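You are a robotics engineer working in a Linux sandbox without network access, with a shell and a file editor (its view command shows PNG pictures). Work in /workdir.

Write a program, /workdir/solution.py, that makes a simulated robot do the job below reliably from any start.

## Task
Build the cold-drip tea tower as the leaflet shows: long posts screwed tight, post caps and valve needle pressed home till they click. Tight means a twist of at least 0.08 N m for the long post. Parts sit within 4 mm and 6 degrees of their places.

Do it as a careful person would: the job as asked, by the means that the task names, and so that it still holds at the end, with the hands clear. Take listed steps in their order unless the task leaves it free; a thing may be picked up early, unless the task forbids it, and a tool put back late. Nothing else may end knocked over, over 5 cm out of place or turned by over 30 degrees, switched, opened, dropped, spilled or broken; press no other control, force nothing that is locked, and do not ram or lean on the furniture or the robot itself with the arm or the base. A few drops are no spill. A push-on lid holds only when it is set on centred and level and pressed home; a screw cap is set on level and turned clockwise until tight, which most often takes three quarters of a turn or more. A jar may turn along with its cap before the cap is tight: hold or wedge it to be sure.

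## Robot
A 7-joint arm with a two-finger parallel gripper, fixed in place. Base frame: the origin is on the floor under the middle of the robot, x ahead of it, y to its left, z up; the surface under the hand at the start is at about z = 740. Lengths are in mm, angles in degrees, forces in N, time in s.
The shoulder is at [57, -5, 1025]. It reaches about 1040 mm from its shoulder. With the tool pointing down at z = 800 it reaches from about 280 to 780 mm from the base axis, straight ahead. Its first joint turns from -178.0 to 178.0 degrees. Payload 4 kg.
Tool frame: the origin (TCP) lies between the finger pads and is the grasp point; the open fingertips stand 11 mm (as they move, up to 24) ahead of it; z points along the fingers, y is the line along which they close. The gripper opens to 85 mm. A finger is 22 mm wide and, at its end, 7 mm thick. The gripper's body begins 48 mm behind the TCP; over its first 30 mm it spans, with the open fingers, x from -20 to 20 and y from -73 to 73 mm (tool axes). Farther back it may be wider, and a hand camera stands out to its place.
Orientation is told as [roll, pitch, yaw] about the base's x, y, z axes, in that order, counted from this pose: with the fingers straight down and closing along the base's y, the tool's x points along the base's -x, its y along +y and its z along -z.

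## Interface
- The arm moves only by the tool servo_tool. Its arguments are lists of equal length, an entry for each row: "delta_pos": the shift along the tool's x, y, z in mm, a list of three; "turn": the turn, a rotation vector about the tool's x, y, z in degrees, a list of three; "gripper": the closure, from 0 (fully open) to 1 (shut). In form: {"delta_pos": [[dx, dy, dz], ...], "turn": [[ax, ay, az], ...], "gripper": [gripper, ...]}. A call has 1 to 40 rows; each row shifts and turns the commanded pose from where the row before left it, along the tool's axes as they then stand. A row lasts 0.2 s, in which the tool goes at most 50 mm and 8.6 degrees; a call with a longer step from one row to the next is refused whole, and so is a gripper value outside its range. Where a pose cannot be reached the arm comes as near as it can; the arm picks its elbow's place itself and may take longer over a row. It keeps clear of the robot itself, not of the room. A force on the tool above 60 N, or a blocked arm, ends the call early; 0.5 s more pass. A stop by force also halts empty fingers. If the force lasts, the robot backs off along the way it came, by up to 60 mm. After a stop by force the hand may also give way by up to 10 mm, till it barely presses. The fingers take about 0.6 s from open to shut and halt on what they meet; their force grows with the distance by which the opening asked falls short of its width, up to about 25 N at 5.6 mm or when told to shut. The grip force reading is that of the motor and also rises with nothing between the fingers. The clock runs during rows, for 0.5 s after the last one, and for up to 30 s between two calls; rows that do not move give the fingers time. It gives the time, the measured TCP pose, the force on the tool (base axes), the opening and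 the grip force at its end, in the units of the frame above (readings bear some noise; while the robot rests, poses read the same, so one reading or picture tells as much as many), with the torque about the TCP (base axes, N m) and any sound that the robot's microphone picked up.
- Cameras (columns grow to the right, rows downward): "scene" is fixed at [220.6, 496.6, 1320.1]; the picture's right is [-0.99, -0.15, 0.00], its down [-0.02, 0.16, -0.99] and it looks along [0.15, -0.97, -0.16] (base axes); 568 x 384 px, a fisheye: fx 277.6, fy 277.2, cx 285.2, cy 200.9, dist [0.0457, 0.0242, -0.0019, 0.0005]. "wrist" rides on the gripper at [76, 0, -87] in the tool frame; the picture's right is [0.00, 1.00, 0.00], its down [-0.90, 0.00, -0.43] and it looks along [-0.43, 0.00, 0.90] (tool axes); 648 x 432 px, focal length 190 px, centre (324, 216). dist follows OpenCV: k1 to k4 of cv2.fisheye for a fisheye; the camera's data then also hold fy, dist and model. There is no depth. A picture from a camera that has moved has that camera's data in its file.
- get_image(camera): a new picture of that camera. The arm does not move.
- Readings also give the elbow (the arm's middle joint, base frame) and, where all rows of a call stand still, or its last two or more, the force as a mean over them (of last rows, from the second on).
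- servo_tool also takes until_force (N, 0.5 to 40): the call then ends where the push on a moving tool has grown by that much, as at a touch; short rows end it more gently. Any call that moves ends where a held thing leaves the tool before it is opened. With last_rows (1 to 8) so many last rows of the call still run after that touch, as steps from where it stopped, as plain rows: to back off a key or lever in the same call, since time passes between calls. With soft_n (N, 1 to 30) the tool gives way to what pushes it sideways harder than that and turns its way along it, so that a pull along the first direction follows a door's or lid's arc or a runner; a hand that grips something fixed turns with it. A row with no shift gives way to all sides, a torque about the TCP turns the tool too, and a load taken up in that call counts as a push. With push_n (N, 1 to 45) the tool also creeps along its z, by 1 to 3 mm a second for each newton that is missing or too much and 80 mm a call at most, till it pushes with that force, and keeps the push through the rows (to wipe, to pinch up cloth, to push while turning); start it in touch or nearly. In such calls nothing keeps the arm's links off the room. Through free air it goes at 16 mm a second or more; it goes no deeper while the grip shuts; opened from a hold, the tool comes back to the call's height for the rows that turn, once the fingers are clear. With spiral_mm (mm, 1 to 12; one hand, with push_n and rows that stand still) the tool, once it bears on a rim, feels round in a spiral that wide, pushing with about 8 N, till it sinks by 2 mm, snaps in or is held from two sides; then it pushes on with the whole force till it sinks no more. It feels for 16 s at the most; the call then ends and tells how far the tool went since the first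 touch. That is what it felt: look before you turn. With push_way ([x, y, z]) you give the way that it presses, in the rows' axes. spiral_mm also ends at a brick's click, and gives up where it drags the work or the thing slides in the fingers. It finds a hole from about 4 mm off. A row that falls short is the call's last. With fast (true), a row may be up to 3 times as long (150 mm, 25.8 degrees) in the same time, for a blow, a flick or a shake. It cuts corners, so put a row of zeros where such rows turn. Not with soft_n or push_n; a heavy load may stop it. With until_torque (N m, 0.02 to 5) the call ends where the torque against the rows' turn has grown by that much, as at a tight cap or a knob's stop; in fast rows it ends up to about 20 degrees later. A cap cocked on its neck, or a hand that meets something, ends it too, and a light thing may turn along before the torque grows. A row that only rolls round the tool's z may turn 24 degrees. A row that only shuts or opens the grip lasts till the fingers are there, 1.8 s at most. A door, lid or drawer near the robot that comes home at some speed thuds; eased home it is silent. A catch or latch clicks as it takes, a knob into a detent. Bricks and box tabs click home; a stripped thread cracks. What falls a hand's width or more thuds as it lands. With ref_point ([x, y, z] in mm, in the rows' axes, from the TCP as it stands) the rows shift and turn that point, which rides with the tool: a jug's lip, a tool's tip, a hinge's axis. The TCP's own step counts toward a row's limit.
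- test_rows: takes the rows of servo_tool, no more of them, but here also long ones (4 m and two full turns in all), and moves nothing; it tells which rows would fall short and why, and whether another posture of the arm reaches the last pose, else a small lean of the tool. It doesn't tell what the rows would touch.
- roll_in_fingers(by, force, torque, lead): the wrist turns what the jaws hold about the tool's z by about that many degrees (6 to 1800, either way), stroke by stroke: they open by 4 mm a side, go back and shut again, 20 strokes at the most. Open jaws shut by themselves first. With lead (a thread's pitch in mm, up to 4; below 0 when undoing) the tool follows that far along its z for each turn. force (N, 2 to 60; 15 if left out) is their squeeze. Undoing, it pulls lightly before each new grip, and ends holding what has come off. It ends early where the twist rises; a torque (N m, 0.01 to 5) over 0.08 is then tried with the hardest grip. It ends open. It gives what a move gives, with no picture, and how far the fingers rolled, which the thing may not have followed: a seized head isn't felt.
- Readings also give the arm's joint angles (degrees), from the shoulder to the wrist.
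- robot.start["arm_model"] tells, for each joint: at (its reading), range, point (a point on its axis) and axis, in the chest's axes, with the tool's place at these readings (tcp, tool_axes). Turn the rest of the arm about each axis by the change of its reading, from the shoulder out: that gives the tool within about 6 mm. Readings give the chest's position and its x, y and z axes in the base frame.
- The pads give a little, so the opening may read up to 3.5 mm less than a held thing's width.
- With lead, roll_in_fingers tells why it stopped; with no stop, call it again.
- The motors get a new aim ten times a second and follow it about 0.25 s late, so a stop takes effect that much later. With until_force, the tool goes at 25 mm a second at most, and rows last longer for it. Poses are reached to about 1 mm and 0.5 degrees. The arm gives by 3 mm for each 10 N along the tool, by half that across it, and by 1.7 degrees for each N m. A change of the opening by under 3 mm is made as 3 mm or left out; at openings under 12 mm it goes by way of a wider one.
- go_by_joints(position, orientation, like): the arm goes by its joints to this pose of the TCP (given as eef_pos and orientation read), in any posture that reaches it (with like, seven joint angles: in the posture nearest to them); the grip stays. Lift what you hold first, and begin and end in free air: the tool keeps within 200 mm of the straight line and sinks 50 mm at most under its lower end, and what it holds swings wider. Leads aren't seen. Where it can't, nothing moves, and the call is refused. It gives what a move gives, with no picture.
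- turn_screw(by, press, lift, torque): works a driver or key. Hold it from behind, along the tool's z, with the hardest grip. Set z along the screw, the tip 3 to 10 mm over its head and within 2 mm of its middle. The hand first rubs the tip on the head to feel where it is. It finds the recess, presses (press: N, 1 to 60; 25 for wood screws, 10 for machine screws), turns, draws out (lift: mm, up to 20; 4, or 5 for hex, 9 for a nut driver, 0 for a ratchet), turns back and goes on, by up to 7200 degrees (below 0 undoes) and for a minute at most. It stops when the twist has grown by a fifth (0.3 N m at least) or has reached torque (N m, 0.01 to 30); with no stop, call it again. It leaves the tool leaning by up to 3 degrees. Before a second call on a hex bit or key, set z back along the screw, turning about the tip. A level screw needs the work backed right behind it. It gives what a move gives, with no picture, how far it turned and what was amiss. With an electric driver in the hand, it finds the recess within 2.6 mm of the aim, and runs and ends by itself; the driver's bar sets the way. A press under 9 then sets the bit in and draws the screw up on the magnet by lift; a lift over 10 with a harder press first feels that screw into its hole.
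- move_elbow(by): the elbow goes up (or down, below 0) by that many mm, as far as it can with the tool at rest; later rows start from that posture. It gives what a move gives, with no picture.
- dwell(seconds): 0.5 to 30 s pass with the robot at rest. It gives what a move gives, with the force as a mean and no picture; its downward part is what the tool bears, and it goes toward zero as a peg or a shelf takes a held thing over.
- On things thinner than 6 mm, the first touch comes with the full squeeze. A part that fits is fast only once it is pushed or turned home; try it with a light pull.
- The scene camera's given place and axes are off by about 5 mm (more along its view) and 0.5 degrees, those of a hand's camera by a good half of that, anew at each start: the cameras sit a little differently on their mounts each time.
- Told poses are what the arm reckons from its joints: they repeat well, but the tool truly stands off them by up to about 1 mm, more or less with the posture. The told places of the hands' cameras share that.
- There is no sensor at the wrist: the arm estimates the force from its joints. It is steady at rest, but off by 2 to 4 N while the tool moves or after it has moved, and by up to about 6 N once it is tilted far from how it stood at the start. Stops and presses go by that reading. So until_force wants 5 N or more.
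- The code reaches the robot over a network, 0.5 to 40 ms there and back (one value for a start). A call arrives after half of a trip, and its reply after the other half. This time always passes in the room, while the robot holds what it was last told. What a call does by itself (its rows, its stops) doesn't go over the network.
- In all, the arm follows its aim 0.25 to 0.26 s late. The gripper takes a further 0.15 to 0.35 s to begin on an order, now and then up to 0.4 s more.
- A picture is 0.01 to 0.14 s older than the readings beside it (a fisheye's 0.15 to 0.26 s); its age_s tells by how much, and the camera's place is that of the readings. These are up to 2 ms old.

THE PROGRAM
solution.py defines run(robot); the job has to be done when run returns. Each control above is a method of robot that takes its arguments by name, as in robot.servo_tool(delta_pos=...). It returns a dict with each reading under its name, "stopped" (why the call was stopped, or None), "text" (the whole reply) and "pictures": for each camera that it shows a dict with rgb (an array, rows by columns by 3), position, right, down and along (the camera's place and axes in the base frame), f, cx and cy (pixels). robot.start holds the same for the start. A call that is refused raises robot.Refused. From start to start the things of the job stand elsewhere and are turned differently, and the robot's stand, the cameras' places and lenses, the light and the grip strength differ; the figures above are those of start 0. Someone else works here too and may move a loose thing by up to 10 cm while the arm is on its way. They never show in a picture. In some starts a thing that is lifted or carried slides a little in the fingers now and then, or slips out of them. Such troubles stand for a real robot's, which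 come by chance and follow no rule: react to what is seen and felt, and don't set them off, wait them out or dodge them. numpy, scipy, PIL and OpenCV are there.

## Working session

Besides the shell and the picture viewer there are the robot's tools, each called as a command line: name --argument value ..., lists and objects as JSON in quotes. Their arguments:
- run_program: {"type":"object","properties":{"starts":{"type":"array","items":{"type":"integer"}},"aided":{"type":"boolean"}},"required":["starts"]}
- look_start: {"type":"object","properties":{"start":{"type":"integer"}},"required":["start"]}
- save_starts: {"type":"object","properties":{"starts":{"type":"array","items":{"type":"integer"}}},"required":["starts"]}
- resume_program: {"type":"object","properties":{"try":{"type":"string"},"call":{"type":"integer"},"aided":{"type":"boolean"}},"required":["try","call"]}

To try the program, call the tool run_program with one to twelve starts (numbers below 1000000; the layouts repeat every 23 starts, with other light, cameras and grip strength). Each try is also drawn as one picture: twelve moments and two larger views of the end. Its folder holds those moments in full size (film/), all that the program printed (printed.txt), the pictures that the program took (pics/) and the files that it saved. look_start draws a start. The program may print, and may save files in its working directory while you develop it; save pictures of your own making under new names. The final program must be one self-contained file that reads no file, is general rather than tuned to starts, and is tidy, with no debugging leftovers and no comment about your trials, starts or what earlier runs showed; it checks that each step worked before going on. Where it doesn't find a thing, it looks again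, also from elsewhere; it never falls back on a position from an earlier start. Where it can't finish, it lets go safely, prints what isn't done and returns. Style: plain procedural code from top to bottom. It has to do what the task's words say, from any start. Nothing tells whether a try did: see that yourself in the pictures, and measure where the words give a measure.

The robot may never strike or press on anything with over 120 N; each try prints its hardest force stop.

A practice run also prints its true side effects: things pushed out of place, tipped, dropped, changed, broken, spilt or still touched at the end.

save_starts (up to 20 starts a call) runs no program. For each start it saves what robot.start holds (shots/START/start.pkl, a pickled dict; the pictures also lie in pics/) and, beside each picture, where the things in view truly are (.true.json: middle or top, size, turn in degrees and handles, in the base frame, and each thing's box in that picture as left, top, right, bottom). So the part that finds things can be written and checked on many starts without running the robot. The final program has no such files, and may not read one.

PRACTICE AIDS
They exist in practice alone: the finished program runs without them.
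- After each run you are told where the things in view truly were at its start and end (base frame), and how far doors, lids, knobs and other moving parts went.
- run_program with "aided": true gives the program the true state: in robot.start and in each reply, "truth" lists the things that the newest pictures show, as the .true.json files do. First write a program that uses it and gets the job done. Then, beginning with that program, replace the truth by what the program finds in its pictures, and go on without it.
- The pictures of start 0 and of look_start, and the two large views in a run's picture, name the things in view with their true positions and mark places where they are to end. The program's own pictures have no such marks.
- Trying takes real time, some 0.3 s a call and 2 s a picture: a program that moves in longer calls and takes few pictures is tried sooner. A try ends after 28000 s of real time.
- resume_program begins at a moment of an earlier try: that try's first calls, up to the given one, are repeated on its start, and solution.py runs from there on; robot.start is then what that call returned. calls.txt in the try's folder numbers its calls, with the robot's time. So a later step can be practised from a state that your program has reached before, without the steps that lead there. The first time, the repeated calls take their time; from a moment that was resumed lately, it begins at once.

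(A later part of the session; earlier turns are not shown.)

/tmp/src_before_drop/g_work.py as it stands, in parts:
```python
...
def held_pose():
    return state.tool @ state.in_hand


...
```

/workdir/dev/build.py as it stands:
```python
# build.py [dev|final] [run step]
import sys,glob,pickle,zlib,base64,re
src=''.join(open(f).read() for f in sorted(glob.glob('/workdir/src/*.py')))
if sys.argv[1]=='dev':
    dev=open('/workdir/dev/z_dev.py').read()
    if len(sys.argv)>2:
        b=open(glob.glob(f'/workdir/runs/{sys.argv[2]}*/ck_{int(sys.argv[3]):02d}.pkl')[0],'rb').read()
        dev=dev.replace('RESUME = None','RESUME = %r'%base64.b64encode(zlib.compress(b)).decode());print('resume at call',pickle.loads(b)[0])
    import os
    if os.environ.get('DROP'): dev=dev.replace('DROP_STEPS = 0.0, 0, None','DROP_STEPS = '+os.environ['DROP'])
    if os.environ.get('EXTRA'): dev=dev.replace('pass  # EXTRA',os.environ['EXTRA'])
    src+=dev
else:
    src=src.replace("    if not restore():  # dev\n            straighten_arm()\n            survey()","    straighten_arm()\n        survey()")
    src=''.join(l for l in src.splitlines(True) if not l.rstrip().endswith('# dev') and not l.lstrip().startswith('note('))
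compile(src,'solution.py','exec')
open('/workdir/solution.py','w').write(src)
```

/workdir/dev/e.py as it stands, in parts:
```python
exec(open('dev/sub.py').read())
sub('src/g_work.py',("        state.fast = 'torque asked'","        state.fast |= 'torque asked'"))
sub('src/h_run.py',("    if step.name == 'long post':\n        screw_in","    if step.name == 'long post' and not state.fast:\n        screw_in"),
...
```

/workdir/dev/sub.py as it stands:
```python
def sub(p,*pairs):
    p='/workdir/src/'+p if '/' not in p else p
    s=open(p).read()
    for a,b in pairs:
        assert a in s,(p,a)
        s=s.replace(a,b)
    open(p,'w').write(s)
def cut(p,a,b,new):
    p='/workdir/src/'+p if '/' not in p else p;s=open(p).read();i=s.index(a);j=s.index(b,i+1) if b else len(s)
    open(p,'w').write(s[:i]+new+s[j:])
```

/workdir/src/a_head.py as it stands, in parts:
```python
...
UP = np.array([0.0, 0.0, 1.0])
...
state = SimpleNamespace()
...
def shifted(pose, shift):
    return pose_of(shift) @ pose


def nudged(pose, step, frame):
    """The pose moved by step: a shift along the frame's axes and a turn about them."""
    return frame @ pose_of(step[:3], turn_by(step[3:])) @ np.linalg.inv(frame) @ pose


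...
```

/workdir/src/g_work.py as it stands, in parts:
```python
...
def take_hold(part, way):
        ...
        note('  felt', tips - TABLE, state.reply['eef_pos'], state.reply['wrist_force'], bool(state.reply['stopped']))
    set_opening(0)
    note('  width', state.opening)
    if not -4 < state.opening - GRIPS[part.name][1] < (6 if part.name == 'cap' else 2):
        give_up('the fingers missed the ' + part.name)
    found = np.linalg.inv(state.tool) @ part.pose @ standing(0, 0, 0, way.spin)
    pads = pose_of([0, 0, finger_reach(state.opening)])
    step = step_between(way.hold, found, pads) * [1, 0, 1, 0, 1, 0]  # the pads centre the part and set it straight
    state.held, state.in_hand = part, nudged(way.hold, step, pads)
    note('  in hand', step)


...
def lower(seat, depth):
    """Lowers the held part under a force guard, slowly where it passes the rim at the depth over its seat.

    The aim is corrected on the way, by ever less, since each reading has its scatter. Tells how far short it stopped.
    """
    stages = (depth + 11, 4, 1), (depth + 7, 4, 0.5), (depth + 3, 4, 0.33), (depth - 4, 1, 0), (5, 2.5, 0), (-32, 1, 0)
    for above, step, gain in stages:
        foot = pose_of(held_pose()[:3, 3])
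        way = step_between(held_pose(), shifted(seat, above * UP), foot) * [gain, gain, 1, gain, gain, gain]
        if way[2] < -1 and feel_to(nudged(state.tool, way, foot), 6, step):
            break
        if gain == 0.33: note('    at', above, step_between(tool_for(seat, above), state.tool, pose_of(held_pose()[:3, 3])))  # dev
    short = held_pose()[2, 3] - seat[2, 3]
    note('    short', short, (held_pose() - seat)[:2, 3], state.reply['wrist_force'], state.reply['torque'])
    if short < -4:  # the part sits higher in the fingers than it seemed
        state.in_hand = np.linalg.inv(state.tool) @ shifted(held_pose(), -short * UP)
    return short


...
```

run_program --starts '[217,218,219,220,221,222]' --aided false

```text
start 217: the program ran to its end; ended at 1377 s after 701 calls; force stops 0; side effects: none; picture: runs/069_start217/film.png
truly, at the start (base frame, mm): tower base middle [614.0, 30.0, 757.0], turned -90.0 degrees; short post middle [537.0, 400.0, 791.0], turned 98.0 degrees; short post middle [586.0, 408.0, 791.0], turned 98.0 degrees; short post middle [636.0, 415.0, 791.0], turned 98.0 degrees; shelf ring middle [512.0, 245.0, 747.0], turned 114.0 degrees; shelf ring middle [726.0, 235.0, 747.0], turned 175.0 degrees; glass carafe middle [863.0, -92.0, 779.0], turned 36.0 degrees; carafe funnel middle [578.0, -461.0, 748.0], turned -51.0 degrees; short leaf glass middle [466.0, -312.0, 776.0], turned -179.0 degrees; tall water glass middle [835.0, -258.0, 787.0], turned 2.0 degrees; stemmed leaf filter middle [621.0, -134.0, 777.0], turned 1.0 degrees; drip spreader middle [559.0, -275.0, 748.0], turned 95.0 degrees; ice grid middle [492.0, -442.0, 773.0], turned 75.0 degrees; wooden lid middle [458.0, -160.0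, 748.0], turned 146.0 degrees; long post middle [530.0, 448.0, 827.0], turned 98.0 degrees; post cap middle [781.0, 4.0, 750.0], turned 64.0 degrees
truly, at the end (base frame, mm): tower base middle [614.0, 30.0, 757.0], turned -90.0 degrees; short post middle [582.0, 87.0, 959.0], turned 98.0 degrees; shelf ring middle [615.0, 30.0, 987.0], turned 150.0 degrees; shelf ring middle [614.0, 30.0, 906.0], turned -90.0 degrees; glass carafe middle [615.0, 30.0, 803.0], turned 102.0 degrees; short leaf glass middle [615.0, 30.0, 894.0], turned -139.0 degrees; tall water glass middle [615.0, 30.0, 1003.0], turned 24.0 degrees; ice grid middle [615.0, 30.0, 1031.0], turned 125.0 degrees; wooden lid middle [615.0, 30.0, 1052.0], turned 171.0 degrees; long post middle [582.0, 87.0, 845.0], turned 79.0 degrees; post cap middle [681.0, 30.0, 1005.0], turned 30.0 degrees; long post middle [581.0, -27.0, 845.0], turned 56.0 degrees; post cap middle [582.0, 87.0, 1005.0], turned -112.0 degrees; long post middle [680.0, 30.0, 845.0], turned 65.0 degrees; post cap middle [581.0, -27.0, 1005.0], turned 161.0 degrees; copper valve needle middle [615.0, 31.0, 1019.0], turned 58.0 degrees
Trouble: the water glass does not go into its seat

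start 218: the program ran to its end; ended at 1176 s after 602 calls; force stops 0; side effects: none; picture: runs/069_start218/film.png
truly, at the start (base frame, mm): tower base middle [433.0, 70.0, 757.0], turned -84.0 degrees; short post middle [456.0, 471.0, 791.0], turned 77.0 degrees; short post middle [505.0, 460.0, 791.0], turned 77.0 degrees; short post middle [553.0, 448.0, 791.0], turned 77.0 degrees; shelf ring middle [349.0, 292.0, 747.0], turned 110.0 degrees; shelf ring middle [572.0, 292.0, 747.0], turned -165.0 degrees; glass carafe middle [508.0, -99.0, 779.0], turned -102.0 degrees; carafe funnel middle [407.0, -165.0, 748.0], turned -39.0 degrees; short leaf glass middle [663.0, 49.0, 776.0], turned -9.0 degrees; tall water glass middle [311.0, -167.0, 787.0], turned 94.0 degrees; stemmed leaf filter middle [687.0, -200.0, 777.0], turned -6.0 degrees; drip spreader middle [545.0, -434.0, 748.0], turned -146.0 degrees; ice grid middle [353.0, -373.0, 773.0], turned -44.0 degrees; wooden lid middle [272.0, -28.0, 748.0], turned -131.0 degrees; long post middle [467.0, 518.0, 827.0], turned 77.0 degrees; post cap middle [730.0, -12.0, 750.0], turned -14.0 degrees
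truly, at the end (base frame, mm): tower base middle [434.0, 70.0, 757.0], turned -84.0 degrees; short post middle [395.0, 123.0, 959.0], turned 96.0 degrees; short post middle [500.0, 76.0, 959.0], turned 48.0 degrees; shelf ring middle [433.0, 70.0, 987.0], turned 156.0 degrees; shelf ring middle [434.0, 70.0, 906.0], turned 156.0 degrees; glass carafe middle [434.0, 70.0, 803.0], turned -26.0 degrees; tall water glass middle [434.0, 70.0, 1003.0], turned 141.0 degrees; ice grid middle [433.0, 70.0, 1031.0], turned 17.0 degrees; wooden lid middle [434.0, 69.0, 1052.0], turned -99.0 degrees; long post middle [395.0, 123.0, 845.0], turned 101.0 degrees; post cap middle [406.0, 9.0, 1005.0], turned -14.0 degrees; post cap middle [395.0, 123.0, 1005.0], turned 110.0 degrees; long post middle [499.0, 76.0, 845.0], turned 46.0 degrees; post cap middle [500.0, 76.0, 1005.0], turned -152.0 degrees; copper valve needle middle [434.0, 70.0, 1019.0], turned 28.0 degrees
Trouble: the lid slipped out of the fingers

start 219: the program ran to its end; ended at 1200 s after 596 calls; force stops 0; side effects: none; picture: runs/069_start219/film.png
truly, at the start (base frame, mm): tower base middle [514.0, -70.0, 757.0], turned -90.0 degrees; short post middle [441.0, 323.0, 791.0], turned 81.0 degrees; short post middle [491.0, 315.0, 791.0], turned 81.0 degrees; short post middle [540.0, 306.0, 791.0], turned 81.0 degrees; shelf ring middle [394.0, 166.0, 747.0], turned 109.0 degrees; shelf ring middle [591.0, 142.0, 747.0], turned 160.0 degrees; glass carafe middle [569.0, -255.0, 779.0], turned 171.0 degrees; carafe funnel middle [358.0, -2.0, 748.0], turned -83.0 degrees; short leaf glass middle [754.0, -162.0, 776.0], turned -2.0 degrees; tall water glass middle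 [590.0, -587.0, 787.0], turned 55.0 degrees; stemmed leaf filter middle [673.0, -128.0, 777.0], turned -32.0 degrees; drip spreader middle [810.0, -473.0, 748.0], turned -80.0 degrees; ice grid middle [416.0, -433.0, 773.0], turned -31.0 degrees; wooden lid middle [394.0, -245.0, 748.0], turned -35.0 degrees; long post middle [449.0, 370.0, 827.0], turned 81.0 degrees; post cap middle [472.0, -510.0, 750.0], turned 45.0 degrees
truly, at the end (base frame, mm): tower base middle [514.0, -70.0, 757.0], turned -90.0 degrees; short post middle [481.0, -13.0, 959.0], turned 67.0 degrees; shelf ring middle [514.0, -70.0, 987.0], turned 30.0 degrees; shelf ring middle [514.0, -70.0, 906.0], turned 150.0 degrees; glass carafe middle [514.0, -69.0, 803.0], turned 135.0 degrees; tall water glass middle [513.0, -70.0, 1003.0], turned 95.0 degrees; ice grid middle [514.0, -70.0, 1031.0], turned -7.0 degrees; wooden lid middle [514.0, -70.0, 1052.0], turned -11.0 degrees; post cap middle [580.0, -70.0, 1005.0], turned 93.0 degrees; long post middle [580.0, -70.0, 845.0], turned 32.0 degrees; post cap middle [481.0, -13.0, 1005.0], turned -168.0 degrees; long post middle [481.0, -13.0, 845.0], turned 71.0 degrees; post cap middle [481.0, -127.0, 1005.0], turned -36.0 degrees; copper valve needle middle [513.0, -70.0, 1019.0], turned 31.0 degrees
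Trouble: the leaf glass is not where it was

start 220: the program ran to its end; ended at 1151 s after 592 calls; force stops 0; side effects: none; picture: runs/069_start220/film.png
truly, at the start (base frame, mm): tower base middle [500.0, 126.0, 757.0], turned 177.0 degrees; short post middle [450.0, 499.0, 791.0], turned 94.0 degrees; short post middle [500.0, 503.0, 791.0], turned 94.0 degrees; short post middle [550.0, 507.0, 791.0], turned 94.0 degrees; shelf ring middle [367.0, 345.0, 747.0], turned -1.0 degrees; shelf ring middle [559.0, 325.0, 747.0], turned 176.0 degrees; glass carafe middle [497.0, -44.0, 779.0], turned 78.0 degrees; carafe funnel middle [595.0, -26.0, 748.0], turned -157.0 degrees; short leaf glass middle [382.0, -169.0, 776.0], turned -90.0 degrees; tall water glass middle [450.0, -381.0, 787.0], turned -128.0 degrees; stemmed leaf filter middle [291.0, -116.0, 777.0], turned 172.0 degrees; drip spreader middle [303.0, -278.0, 748.0], turned -128.0 degrees; ice grid middle [419.0, -268.0, 773.0], turned 101.0 degrees; wooden lid middle [296.0, -8.0, 748.0], turned -26.0 degrees; long post middle [446.0, 547.0, 827.0], turned 94.0 degrees; post cap middle [444.0, -147.0, 750.0], turned 22.0 degrees
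truly, at the end (base frame, mm): tower base middle [500.0, 126.0, 757.0], turned 177.0 degrees; short post middle [445.0, 163.0, 959.0], turned 93.0 degrees; shelf ring middle [501.0, 127.0, 987.0], turned 57.0 degrees; shelf ring middle [501.0, 127.0, 906.0], turned 177.0 degrees; glass carafe middle [501.0, 127.0, 803.0], turned 50.0 degrees; tall water glass middle [501.0, 126.0, 1003.0], turned -76.0 degrees; ice grid middle [501.0, 127.0, 1031.0], turned 153.0 degrees; wooden lid middle [501.0, 127.0, 1052.0], turned 11.0 degrees; long post middle [559.0, 156.0, 845.0], turned 81.0 degrees; post cap middle [445.0, 163.0, 1005.0], turned 66.0 degrees; long post middle [445.0, 162.0, 845.0], turned 84.0 degrees; post cap middle [497.0, 61.0, 1005.0], turned 110.0 degrees; post cap middle [560.0, 156.0, 1005.0], turned 82.0 degrees; copper valve needle middle [501.0, 127.0, 1019.0], turned 58.0 degrees
Trouble: the lid is not where it was

start 221: the program ran to its end; ended at 1409 s after 737 calls; force stops 0; side effects: none; picture: runs/069_start221/film.png
truly, at the start (base frame, mm): tower base middle [514.0, 30.0, 757.0], turned -90.0 degrees; short post middle [482.0, 399.0, 791.0], turned 89.0 degrees; short post middle [532.0, 398.0, 791.0], turned 89.0 degrees; short post middle [582.0, 397.0, 791.0], turned 89.0 degrees; shelf ring middle [357.0, 259.0, 747.0], turned 7.0 degrees; shelf ring middle [600.0, 248.0, 747.0], turned -115.0 degrees; glass carafe middle [686.0, -13.0, 779.0], turned -100.0 degrees; carafe funnel middle [509.0, -175.0, 748.0], turned 69.0 degrees; short leaf glass middle [715.0, -125.0, 776.0], turned -124.0 degrees; tall water glass middle [726.0, -290.0, 787.0], turned 151.0 degrees; stemmed leaf filter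 middle [506.0, -373.0, 777.0], turned -168.0 degrees; drip spreader middle [419.0, -178.0, 748.0], turned 175.0 degrees; ice grid middle [364.0, -446.0, 773.0], turned 125.0 degrees; wooden lid middle [341.0, -51.0, 748.0], turned -50.0 degrees; long post middle [483.0, 447.0, 827.0], turned 89.0 degrees; post cap middle [370.0, 97.0, 750.0], turned 96.0 degrees
truly, at the end (base frame, mm): tower base middle [512.0, 31.0, 757.0], turned -89.0 degrees; short post middle [479.0, 87.0, 959.0], turned 80.0 degrees; shelf ring middle [512.0, 31.0, 987.0], turned 31.0 degrees; shelf ring middle [512.0, 30.0, 906.0], turned -89.0 degrees; glass carafe middle [512.0, 30.0, 803.0], turned -39.0 degrees; short leaf glass middle [511.0, 31.0, 894.0], turned -76.0 degrees; tall water glass middle [510.0, 30.0, 1003.0], turned -178.0 degrees; drip spreader middle [511.0, 30.0, 932.0], turned -155.0 degrees; ice grid middle [510.0, 30.0, 1031.0], turned -175.0 degrees; wooden lid middle [511.0, 30.0, 1052.0], turned 85.0 degrees; long post middle [578.0, 31.0, 845.0], turned 47.0 degrees; post cap middle [478.0, 87.0, 1005.0], turned -4.0 degrees; long post middle [480.0, -27.0, 845.0], turned 65.0 degrees; post cap middle [578.0, 32.0, 1005.0], turned 20.0 degrees; long post middle [479.0, 87.0, 845.0], turned 101.0 degrees; post cap middle [480.0, -27.0, 1005.0], turned 20.0 degrees
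Trouble: the leaf glass is not where it was
Trouble: the cap does not sit well in the fingers
Trouble: the cap does not sit well in the fingers

start 222: the program ran to its end; ended at 1220 s after 622 calls; force stops 0; side effects: none; picture: runs/069_start222/film.png
truly, at the start (base frame, mm): tower base middle [514.0, -20.0, 757.0], turned -90.0 degrees; short post middle [548.0, 355.0, 791.0], turned 91.0 degrees; short post middle [598.0, 356.0, 791.0], turned 91.0 degrees; short post middle [648.0, 357.0, 791.0], turned 91.0 degrees; shelf ring middle [394.0, 196.0, 747.0], turned 110.0 degrees; shelf ring middle [604.0, 202.0, 747.0], turned 150.0 degrees; glass carafe middle [630.0, -193.0, 779.0], turned 30.0 degrees; carafe funnel middle [660.0, -47.0, 748.0], turned 1.0 degrees; short leaf glass middle [657.0, -305.0, 784.0], turned 86.0 degrees; tall water glass middle [376.0, -191.0, 787.0], turned 27.0 degrees; stemmed leaf filter middle [439.0, -508.0, 777.0], turned 130.0 degrees; drip spreader middle [556.0, -404.0, 748.0], turned -59.0 degrees; ice grid middle [318.0, -444.0, 773.0], turned -148.0 degrees; wooden lid middle [334.0, -69.0, 748.0], turned 122.0 degrees; long post middle [547.0, 403.0, 827.0], turned 91.0 degrees; post cap middle [354.0, -323.0, 750.0], turned 160.0 degrees
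truly, at the end (base frame, mm): tower base middle [514.0, -20.0, 757.0], turned -90.0 degrees; short post middle [481.0, 38.0, 959.0], turned 71.0 degrees; short post middle [580.0, -20.0, 959.0], turned 51.0 degrees; short post middle [481.0, -77.0, 959.0], turned 65.0 degrees; shelf ring middle [515.0, -19.0, 987.0], turned 30.0 degrees; shelf ring middle [515.0, -20.0, 906.0], turned 150.0 degrees; glass carafe middle [514.0, -19.0, 803.0], turned -11.0 degrees; carafe funnel middle [514.0, -19.0, 843.0], turned -75.0 degrees; short leaf glass middle [515.0, -19.0, 894.0], turned 99.0 degrees; tall water glass middle [515.0, -19.0, 1003.0], turned 52.0 degrees; drip spreader middle [514.0, -19.0, 932.0], turned -28.0 degrees; ice grid middle [514.0, -19.0, 1031.0], turned -34.0 degrees; wooden lid middle [514.0, -18.0, 1052.0], turned 17.0 degrees; long post middle [481.0, 37.0, 845.0], turned 86.0 degrees; post cap middle [481.0, -77.0, 1005.0], turned -160.0 degrees; long post middle [481.0, -77.0, 845.0], turned 54.0 degrees
Trouble: the ice grid slipped out of the fingers
Trouble: the ice grid slipped out of the fingers
```

```bash
cd /workdir; python dev/visits.py v/visits68.png $(ls runs | grep -E '^06[89]')
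```

```text
(1716, 1716)
```

View /workdir/v/visits68.png

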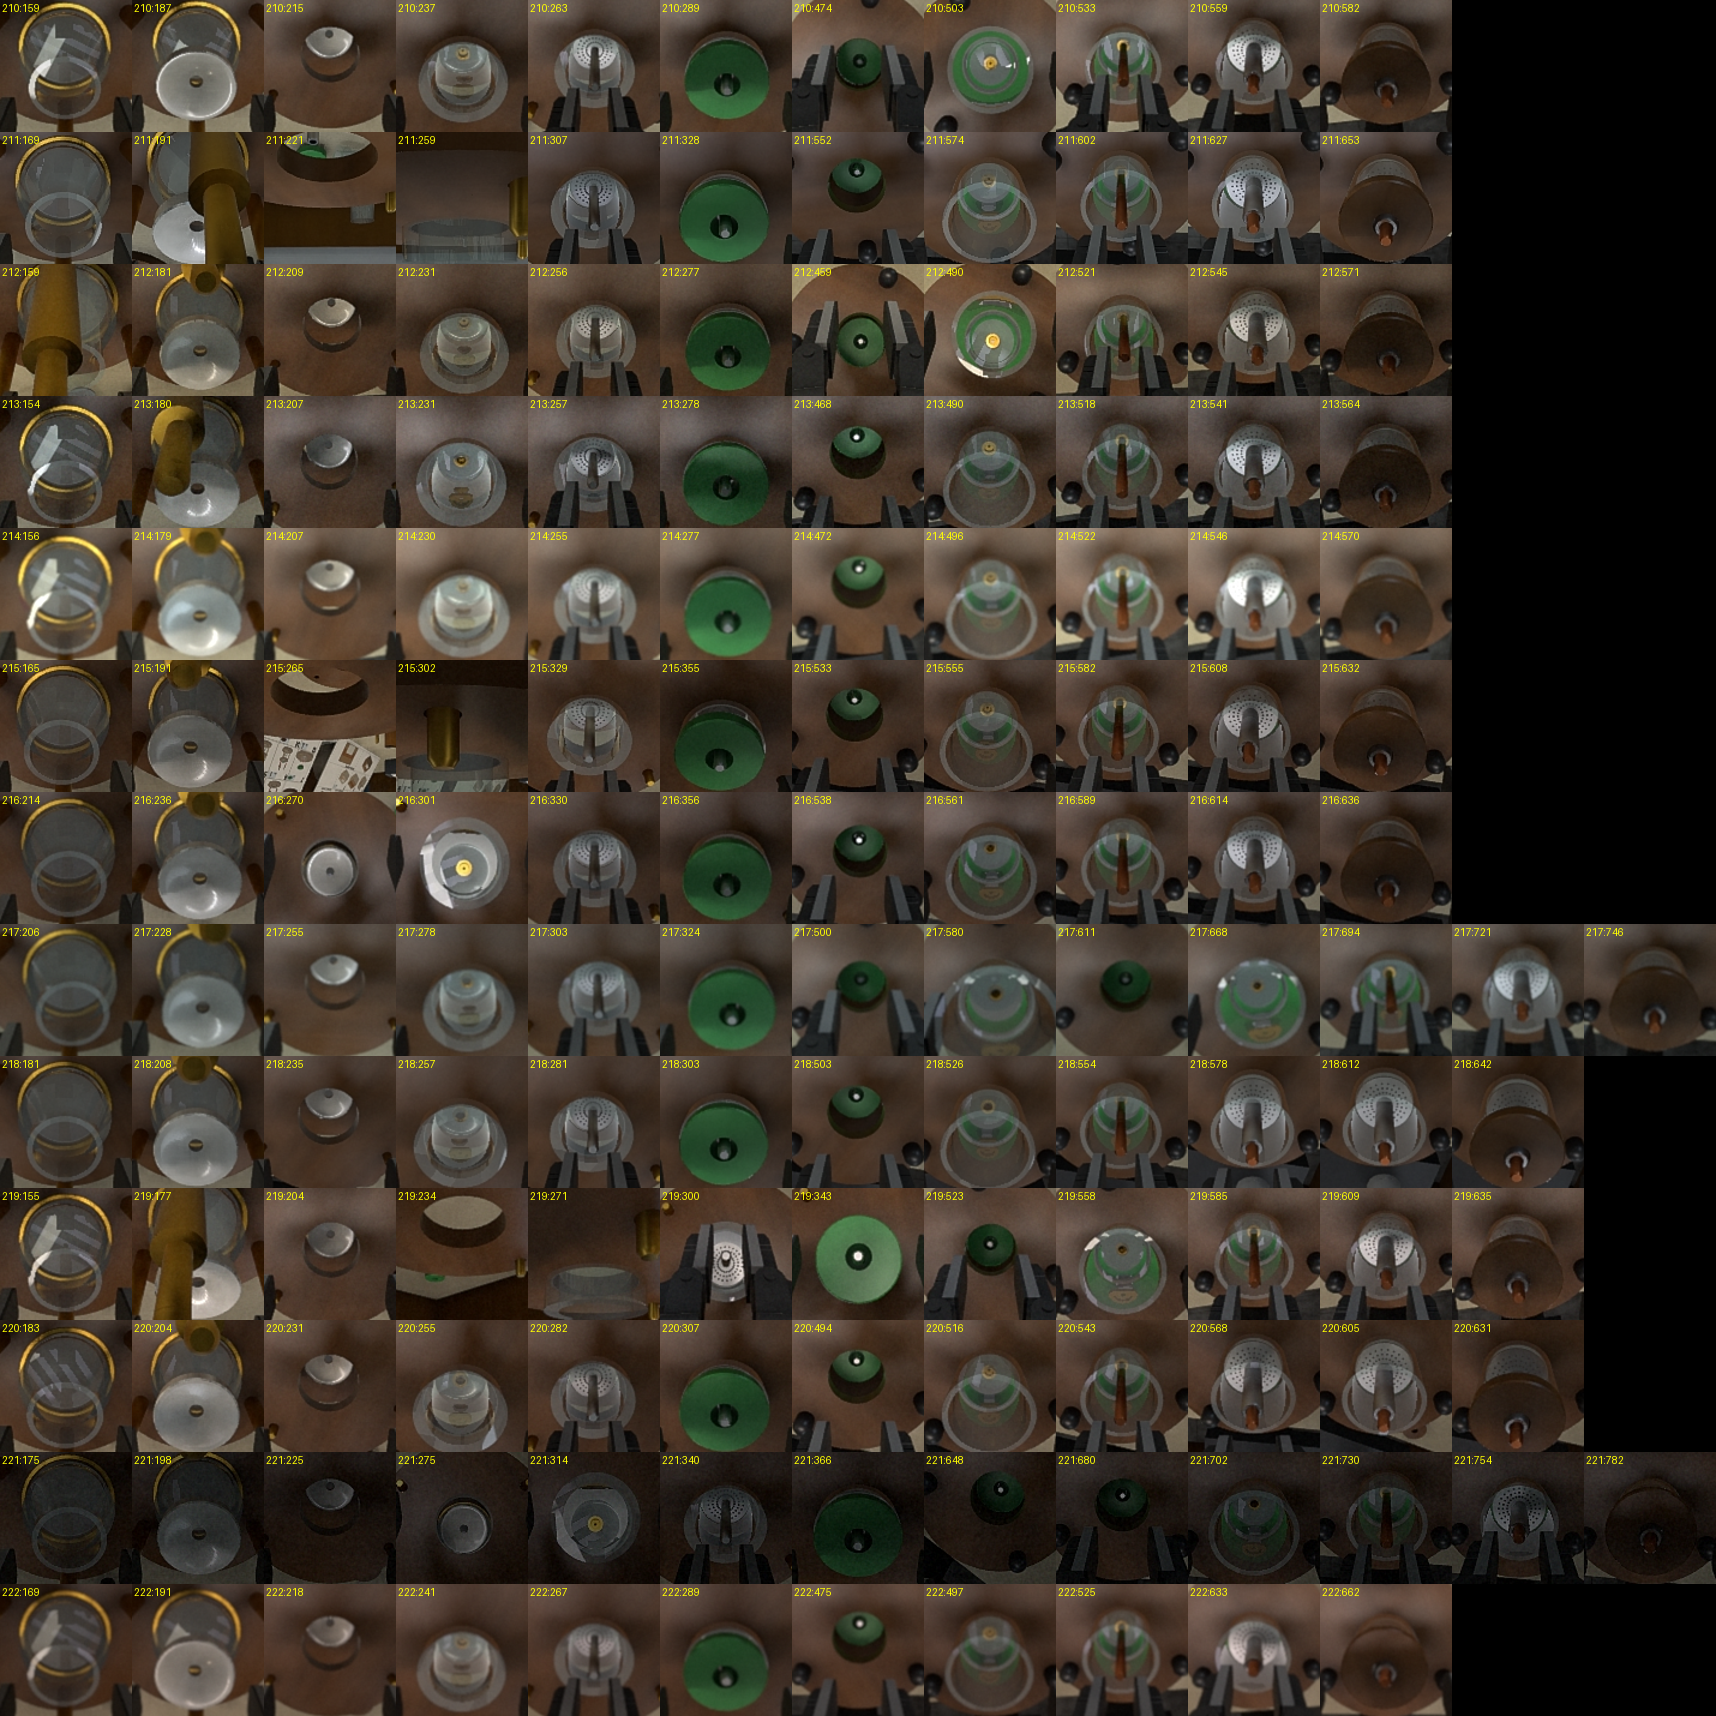

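```bash
cd /workdir; python dev/build.py dev; grep -n "^DROP_RATE" solution.py
```

```text
2385:DROP_RATE, DROP_SALT, DROP_STEPS = 0.0, 0, None
```

run_program --starts '[217,221]' --aided true

```text
start 217: the program ran to its end; ended at 1159 s after 588 calls; force stops 0; side effects: none; picture: runs/070_start217/film.png
truly, at the start (base frame, mm): tower base middle [614.0, 30.0, 757.0], turned -90.0 degrees; short post middle [537.0, 400.0, 791.0], turned 98.0 degrees; short post middle [586.0, 408.0, 791.0], turned 98.0 degrees; short post middle [636.0, 415.0, 791.0], turned 98.0 degrees; shelf ring middle [512.0, 245.0, 747.0], turned 114.0 degrees; shelf ring middle [726.0, 235.0, 747.0], turned 175.0 degrees; glass carafe middle [863.0, -92.0, 779.0], turned 36.0 degrees; carafe funnel middle [578.0, -461.0, 748.0], turned -51.0 degrees; short leaf glass middle [466.0, -312.0, 776.0], turned -179.0 degrees; tall water glass middle [835.0, -258.0, 787.0], turned 2.0 degrees; stemmed leaf filter middle [621.0, -134.0, 777.0], turned 1.0 degrees; drip spreader middle [559.0, -275.0, 748.0], turned 95.0 degrees; ice grid middle [492.0, -442.0, 773.0], turned 75.0 degrees; wooden lid middle [458.0, -160.0, 748.0], turned 146.0 degrees; long post middle [530.0, 448.0, 827.0], turned 98.0 degrees; post cap middle [781.0, 4.0, 750.0], turned 64.0 degrees
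truly, at the end (base frame, mm): tower base middle [614.0, 30.0, 757.0], turned -90.0 degrees; short post middle [581.0, 87.0, 959.0], turned 98.0 degrees; shelf ring middle [614.0, 30.0, 906.0], turned 150.0 degrees; shelf ring middle [615.0, 31.0, 987.0], turned -90.0 degrees; glass carafe middle [614.0, 30.0, 803.0], turned 102.0 degrees; tall water glass middle [615.0, 30.0, 1003.0], turned 27.0 degrees; ice grid middle [615.0, 30.0, 1031.0], turned 120.0 degrees; wooden lid middle [615.0, 31.0, 1052.0], turned 171.0 degrees; long post middle [581.0, 87.0, 845.0], turned 79.0 degrees; post cap middle [681.0, 30.0, 1005.0], turned 34.0 degrees; long post middle [581.0, -27.0, 845.0], turned 57.0 degrees; post cap middle [581.0, 87.0, 1005.0], turned -113.0 degrees; long post middle [680.0, 30.0, 845.0], turned 66.0 degrees; post cap middle [581.0, -27.0, 1005.0], turned 156.0 degrees; copper valve needle middle [615.0, 30.0, 1019.0], turned 57.0 degrees
END done 20 cpu 57 time 1159.0 MB 358

start 221: the program ran to its end; ended at 1298 s after 675 calls; force stops 0; side effects: none; picture: runs/070_start221/film.png
truly, at the start (base frame, mm): tower base middle [514.0, 30.0, 757.0], turned -90.0 degrees; short post middle [482.0, 399.0, 791.0], turned 89.0 degrees; short post middle [532.0, 398.0, 791.0], turned 89.0 degrees; short post middle [582.0, 397.0, 791.0], turned 89.0 degrees; shelf ring middle [357.0, 259.0, 747.0], turned 7.0 degrees; shelf ring middle [600.0, 248.0, 747.0], turned -115.0 degrees; glass carafe middle [686.0, -13.0, 779.0], turned -100.0 degrees; carafe funnel middle [509.0, -175.0, 748.0], turned 69.0 degrees; short leaf glass middle [715.0, -125.0, 776.0], turned -124.0 degrees; tall water glass middle [726.0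, -290.0, 787.0], turned 151.0 degrees; stemmed leaf filter middle [506.0, -373.0, 777.0], turned -168.0 degrees; drip spreader middle [419.0, -178.0, 748.0], turned 175.0 degrees; ice grid middle [364.0, -446.0, 773.0], turned 125.0 degrees; wooden lid middle [341.0, -51.0, 748.0], turned -50.0 degrees; long post middle [483.0, 447.0, 827.0], turned 89.0 degrees; post cap middle [370.0, 97.0, 750.0], turned 96.0 degrees
truly, at the end (base frame, mm): tower base middle [513.0, 30.0, 757.0], turned -90.0 degrees; short post middle [479.0, 87.0, 959.0], turned 79.0 degrees; shelf ring middle [512.0, 30.0, 987.0], turned 31.0 degrees; shelf ring middle [513.0, 31.0, 906.0], turned -90.0 degrees; glass carafe middle [512.0, 30.0, 803.0], turned -40.0 degrees; short leaf glass middle [512.0, 31.0, 894.0], turned -108.0 degrees; tall water glass middle [511.0, 30.0, 1003.0], turned -179.0 degrees; drip spreader middle [512.0, 31.0, 932.0], turned -155.0 degrees; ice grid middle [511.0, 30.0, 1031.0], turned 180.0 degrees; wooden lid middle [512.0, 31.0, 1052.0], turned 84.0 degrees; long post middle [480.0, -27.0, 845.0], turned 65.0 degrees; post cap middle [479.0, 87.0, 1005.0], turned -5.0 degrees; long post middle [579.0, 31.0, 845.0], turned 49.0 degrees; post cap middle [578.0, 31.0, 1005.0], turned 134.0 degrees; long post middle [479.0, 87.0, 845.0], turned 100.0 degrees; post cap middle [480.0, -27.0, 1005.0], turned 19.0 degrees
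Trouble: the cap does not sit well in the fingers
Trouble: the cap does not sit well in the fingers
END done 20 cpu 74 time 1298.2 MB 364
```

```bash
cd /workdir; sed -n '/STEP 16/,/STEP 17/p' runs/070_start217/log.txt | cut -c1-190; echo; sed -n '/STEP 13/,/STEP 16/p' runs/070_start221/log.txt | grep -v -E "tower|at |eased|pressed|close|hover|width|in hand" | cut -c1-170
```

```text
[465] STEP 16 water glass
[467]   tower [ 0.06 -0.5  -0.16 -0.   -0.1   0.23] 0.84
[467]   way [ 833.85 -256.96  740.      0.      0.  ] merit 2.67 open 77.4 tilt 20.0 terms [-18.37 813.49 823.93  -1.63  -0.57 -19.99]
[470]   faint water glass 0.45 0.44
[470]   faint water glass 0.45 0.44
[470]   hover [ 0.34  0.71 -0.  ]
[473]   close [-0.03 -0.21 -0.  ] 0.33 off [-0.2  -0.06  0.13  0.18 -0.07 -0.1 ]
[474]   width 58.4
[474]   in hand [-0.25 -0.    0.09  0.    0.   -0.  ]
[478]   held [-0.2  -0.15  1.2  -0.07 -1.02  0.  ] 0.4 free [-0.25  0.21  8.16 -0.02 -0.31 -0.  ] 0.47
[478]     SLID
[480]   held [ 0.    0.08  0.1  -0.04  0.02 -0.  ] 0.48 free [-0.4   0.06  3.96 -0.06 -0.82 -0.  ] 0.51
[483]     at 32 [ 0.97 -0.01  1.08  0.16 -0.39 -0.1 ]
[486]     short -8.02 [-0.42  0.1 ] [-0.6, 0.1, 1.8] [-0.01, 0.16, 0.12]
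[489]   held [ 0.22 -0.24  1.15 -0.12 -0.61  0.  ] 0.42 free [-0.05 -0.06  8.09  0.02 -0.68  0.  ] 0.49
[489]     SLID
[491]   held [ 0.    0.02 -0.    0.02  0.09 -0.  ] 0.51 free [ 0.02  0.01 -0.13  0.11  0.11  0.  ] 0.52
[494]     at 32 [-0.42 -0.52  0.26 -0.21 -0.03 -0.04]
[497]     short -8.14 [ 1.23 -0.36] [-0.5, -1.7, 0.8] [0.23, 0.02, 0.21]
[500]   held [ 0.25 -0.33  1.07 -0.04 -0.42  0.  ] 0.44 free [ 0.07 -0.21  7.91  0.12 -0.36  0.  ] 0.49
[503]     at 32 [ 0.36 -0.17 -0.33  0.12  0.01  0.  ]
[506]     short -0.73 [0.47 0.39] [-1.4, -0.6, 2.2] [0.06, -0.1, 0.13]
[507]   centred [-1.67 -0.5   0.  ] [0.33 0.2 ] [-1.8, -0.6, 1.6]
[511]   tower [ 0.7   0.26 -0.13  0.07 -0.   -0.49] 0.65
[511]   seated [0.33 0.07] 0.46 off seat [-0.7  -0.39]
[511] STEP 17 needle

[362] STEP 13 cap
[362]   way [367.65  96.58 740.     0.     0.  ] merit 13.34 open 37 tilt 10.0 terms [ 17.75 322.54 769.04  87.25  -9.99   0.48]
[378]   held [ 0.07 -0.07  0.04  0.    0.02 -0.  ] 0.31 free [-0.06 -0.08  0.52  0.   -0.66 -0.  ] 0.28
[384]     short 1.86 [-0.13 -0.02] [-2.2, 0.6, 1.6] [0.02, -0.2, 0.11]
[385]     SOUND heard: snap
[401] STEP 14 cap
[401]   way [ 361.07 -256.28  740.      0.     -0.  ] merit 19.98 open 37 tilt 0.0 terms [-40.41 395.37 767.5    0.41  -0.     0.  ]
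[417]   held [ 0.15 -0.03  0.1   0.    0.01  0.  ] 0.13 free [ 0.01 -0.03  0.73  0.    0.01  0.  ] 0.12
[417] PRINT Trouble: the cap does not sit well in the fingers
[418]   held [ 0.05 -0.02  0.04  0.    0.    0.  ] 0.1 free [ 0.   -0.03  0.31  0.    0.    0.  ] 0.11
[423]   held [ 0.07 -0.2   0.05 -0.   -0.01 -0.  ] 0.74 free [ 0.01 -0.28  0.17 -0.    0.06 -0.  ] 0.77
[428]     short -0.08 [ 0.14 -0.26] [-0.6, 1.5, 0.9] [-0.04, 0.11, 0.09]
[443]   elbow [-79.52 -69.13  17.4 ] [-41.08 -37.75   4.92] [-10.9, 27.2, 47.3, 117.7, -27.2, 46.9, -106.4] [-24.2, 23.3, 28.3, 117.1, -15.6, 43.4, -118.4]
[450]   elbow [ 68.18 117.85  29.98] [25.86 39.41  3.23] [-72.0, 31.8, -51.2, 115.0, 32.8, 48.8, 102.3] [-49.9, 23.3, -19.0, 116.0, 11.2, 42.3, 123.9]
[451]   guess cap [ 361. -256.  750.] 0 1.0
[451] found again [('cap', array([ 361., -257.,  750.]), 0, 34, 0.99)]
[451]   way [ 361.39 -256.59  740.      0.      0.  ] merit 19.95 open 37 tilt 0.0 terms [-40.41 395.82 767.5    2.14  -0.     0.  ]
[467]   held [ 0.04 -0.07  0.03  0.    0.    0.  ] 0.18 free [ 0.   -0.1   0.24  0.    0.    0.  ] 0.18
[467] PRINT Trouble: the cap does not sit well in the fingers
[468]   held [-0.05 -0.05 -0.03  0.   -0.    0.  ] 0.17 free [-0.   -0.09 -0.22  0.   -0.    0.  ] 0.22
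[473]   held [ 0.18 -0.09  0.14 -0.   -0.02  0.  ] 0.83 free [ 0.01 -0.13  0.4   0.   -0.01  0.  ] 0.84
[479]     short -0.14 [-0.16 -0.04] [-1.6, 1.9, 1.1] [-0.27, -0.21, 0.16]
[492]   elbow [-81.21 -59.5   14.46] [-49.24 -39.2    5.54] [-1.1, 19.4, 61.1, 114.2, -20.0, 57.7, -112.2] [-12.2, 15.6, 45.1, 113.9, -13.2, 55.6, -120.1]
[501]   guess cap [ 362. -256.  750.] 0 1.0
[501] found again [('cap', array([ 362., -256.,  750.]), 0, -56, 0.99)]
[501]   way [ 361.93 -256.45  740.      0.     -0.  ] merit 19.98 open 37 tilt 0.0 terms [-40.34 396.14 767.5   70.49   0.     0.  ]
[517]   held [ 0.37 -0.15  0.28 -0.01 -0.04  0.  ] 0.6 free [ 0.02 -0.23  0.81 -0.01  0.16  0.  ] 0.62
[523]     short 1.82 [ 0.43 -0.17] [-1.2, 1.5, -0.8] [-0.13, -0.17, 0.01]
[524]     SOUND heard: snap
[540] STEP 15 cap
[540]   way [496.61 -95.33 740.     0.    -0.  ] merit 7.66 open 37 tilt 20.0 terms [-12.78 447.38 769.78 -82.22  19.82   2.71]
[553]   held [ 0.1  -0.23  0.23  0.   -0.06 -0.  ] 0.88 free [-0.12 -0.23  0.4   0.01 -1.08 -0.  ] 0.91
[559]     short 1.27 [0.46 0.08] [-1.9, 1.2, 1.8] [-0.08, -0.19, 0.11]
[560]     SOUND heard: snap
[567] STEP 16 water glass
```

```bash
cd /workdir; cat > /tmp/t3.py <<'EOF'
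exec(open('dev/sub.py').read())
sub('src/g_work.py',
("""    state.held, state.in_hand = part, nudged(way.hold, step, pads)
""","""    state.held = part
    state.in_hand = state.as_taken = nudged(way.hold, step, pads)
"""),
("""    if short < -4:  # the part sits higher in the fingers than it seemed
        state.in_hand = np.linalg.inv(state.tool) @ shifted(held_pose(), -short * UP)
    return short
""","""    if short < -4:  # the part sits higher in the fingers than it seemed, maybe just as it was taken
        state.in_hand = np.linalg.inv(state.tool) @ shifted(held_pose(), -short * UP)
        if abs((state.tool @ state.as_taken - seat)[2, 3]) < 2:
            return 0.0
    return short
"""))
EOF
python /tmp/t3.py; python dev/build.py dev; grep -h "short -" runs/06[1356]_*/log.txt | awk '$3<-4' | wc -l; for f in runs/06[1356]_*/log.txt; do awk -v f=$f '/STEP/{s=$4" "$5} /short -/{if($3<-4)print f, s, $3}' $f; done
```

```text
9
runs/061_start139/log.txt long post -5.87
runs/063_start161/log.txt needle  -4.4
runs/063_start161/log.txt needle  -5.37
runs/063_start161/log.txt needle  -4.45
runs/063_start161/log.txt needle  -5.79
runs/063_start161/log.txt needle  -4.73
runs/063_start161/log.txt needle  -4.87
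runs/063_start161/log.txt needle  -4.47
runs/065_start173/log.txt water glass -9.25
```

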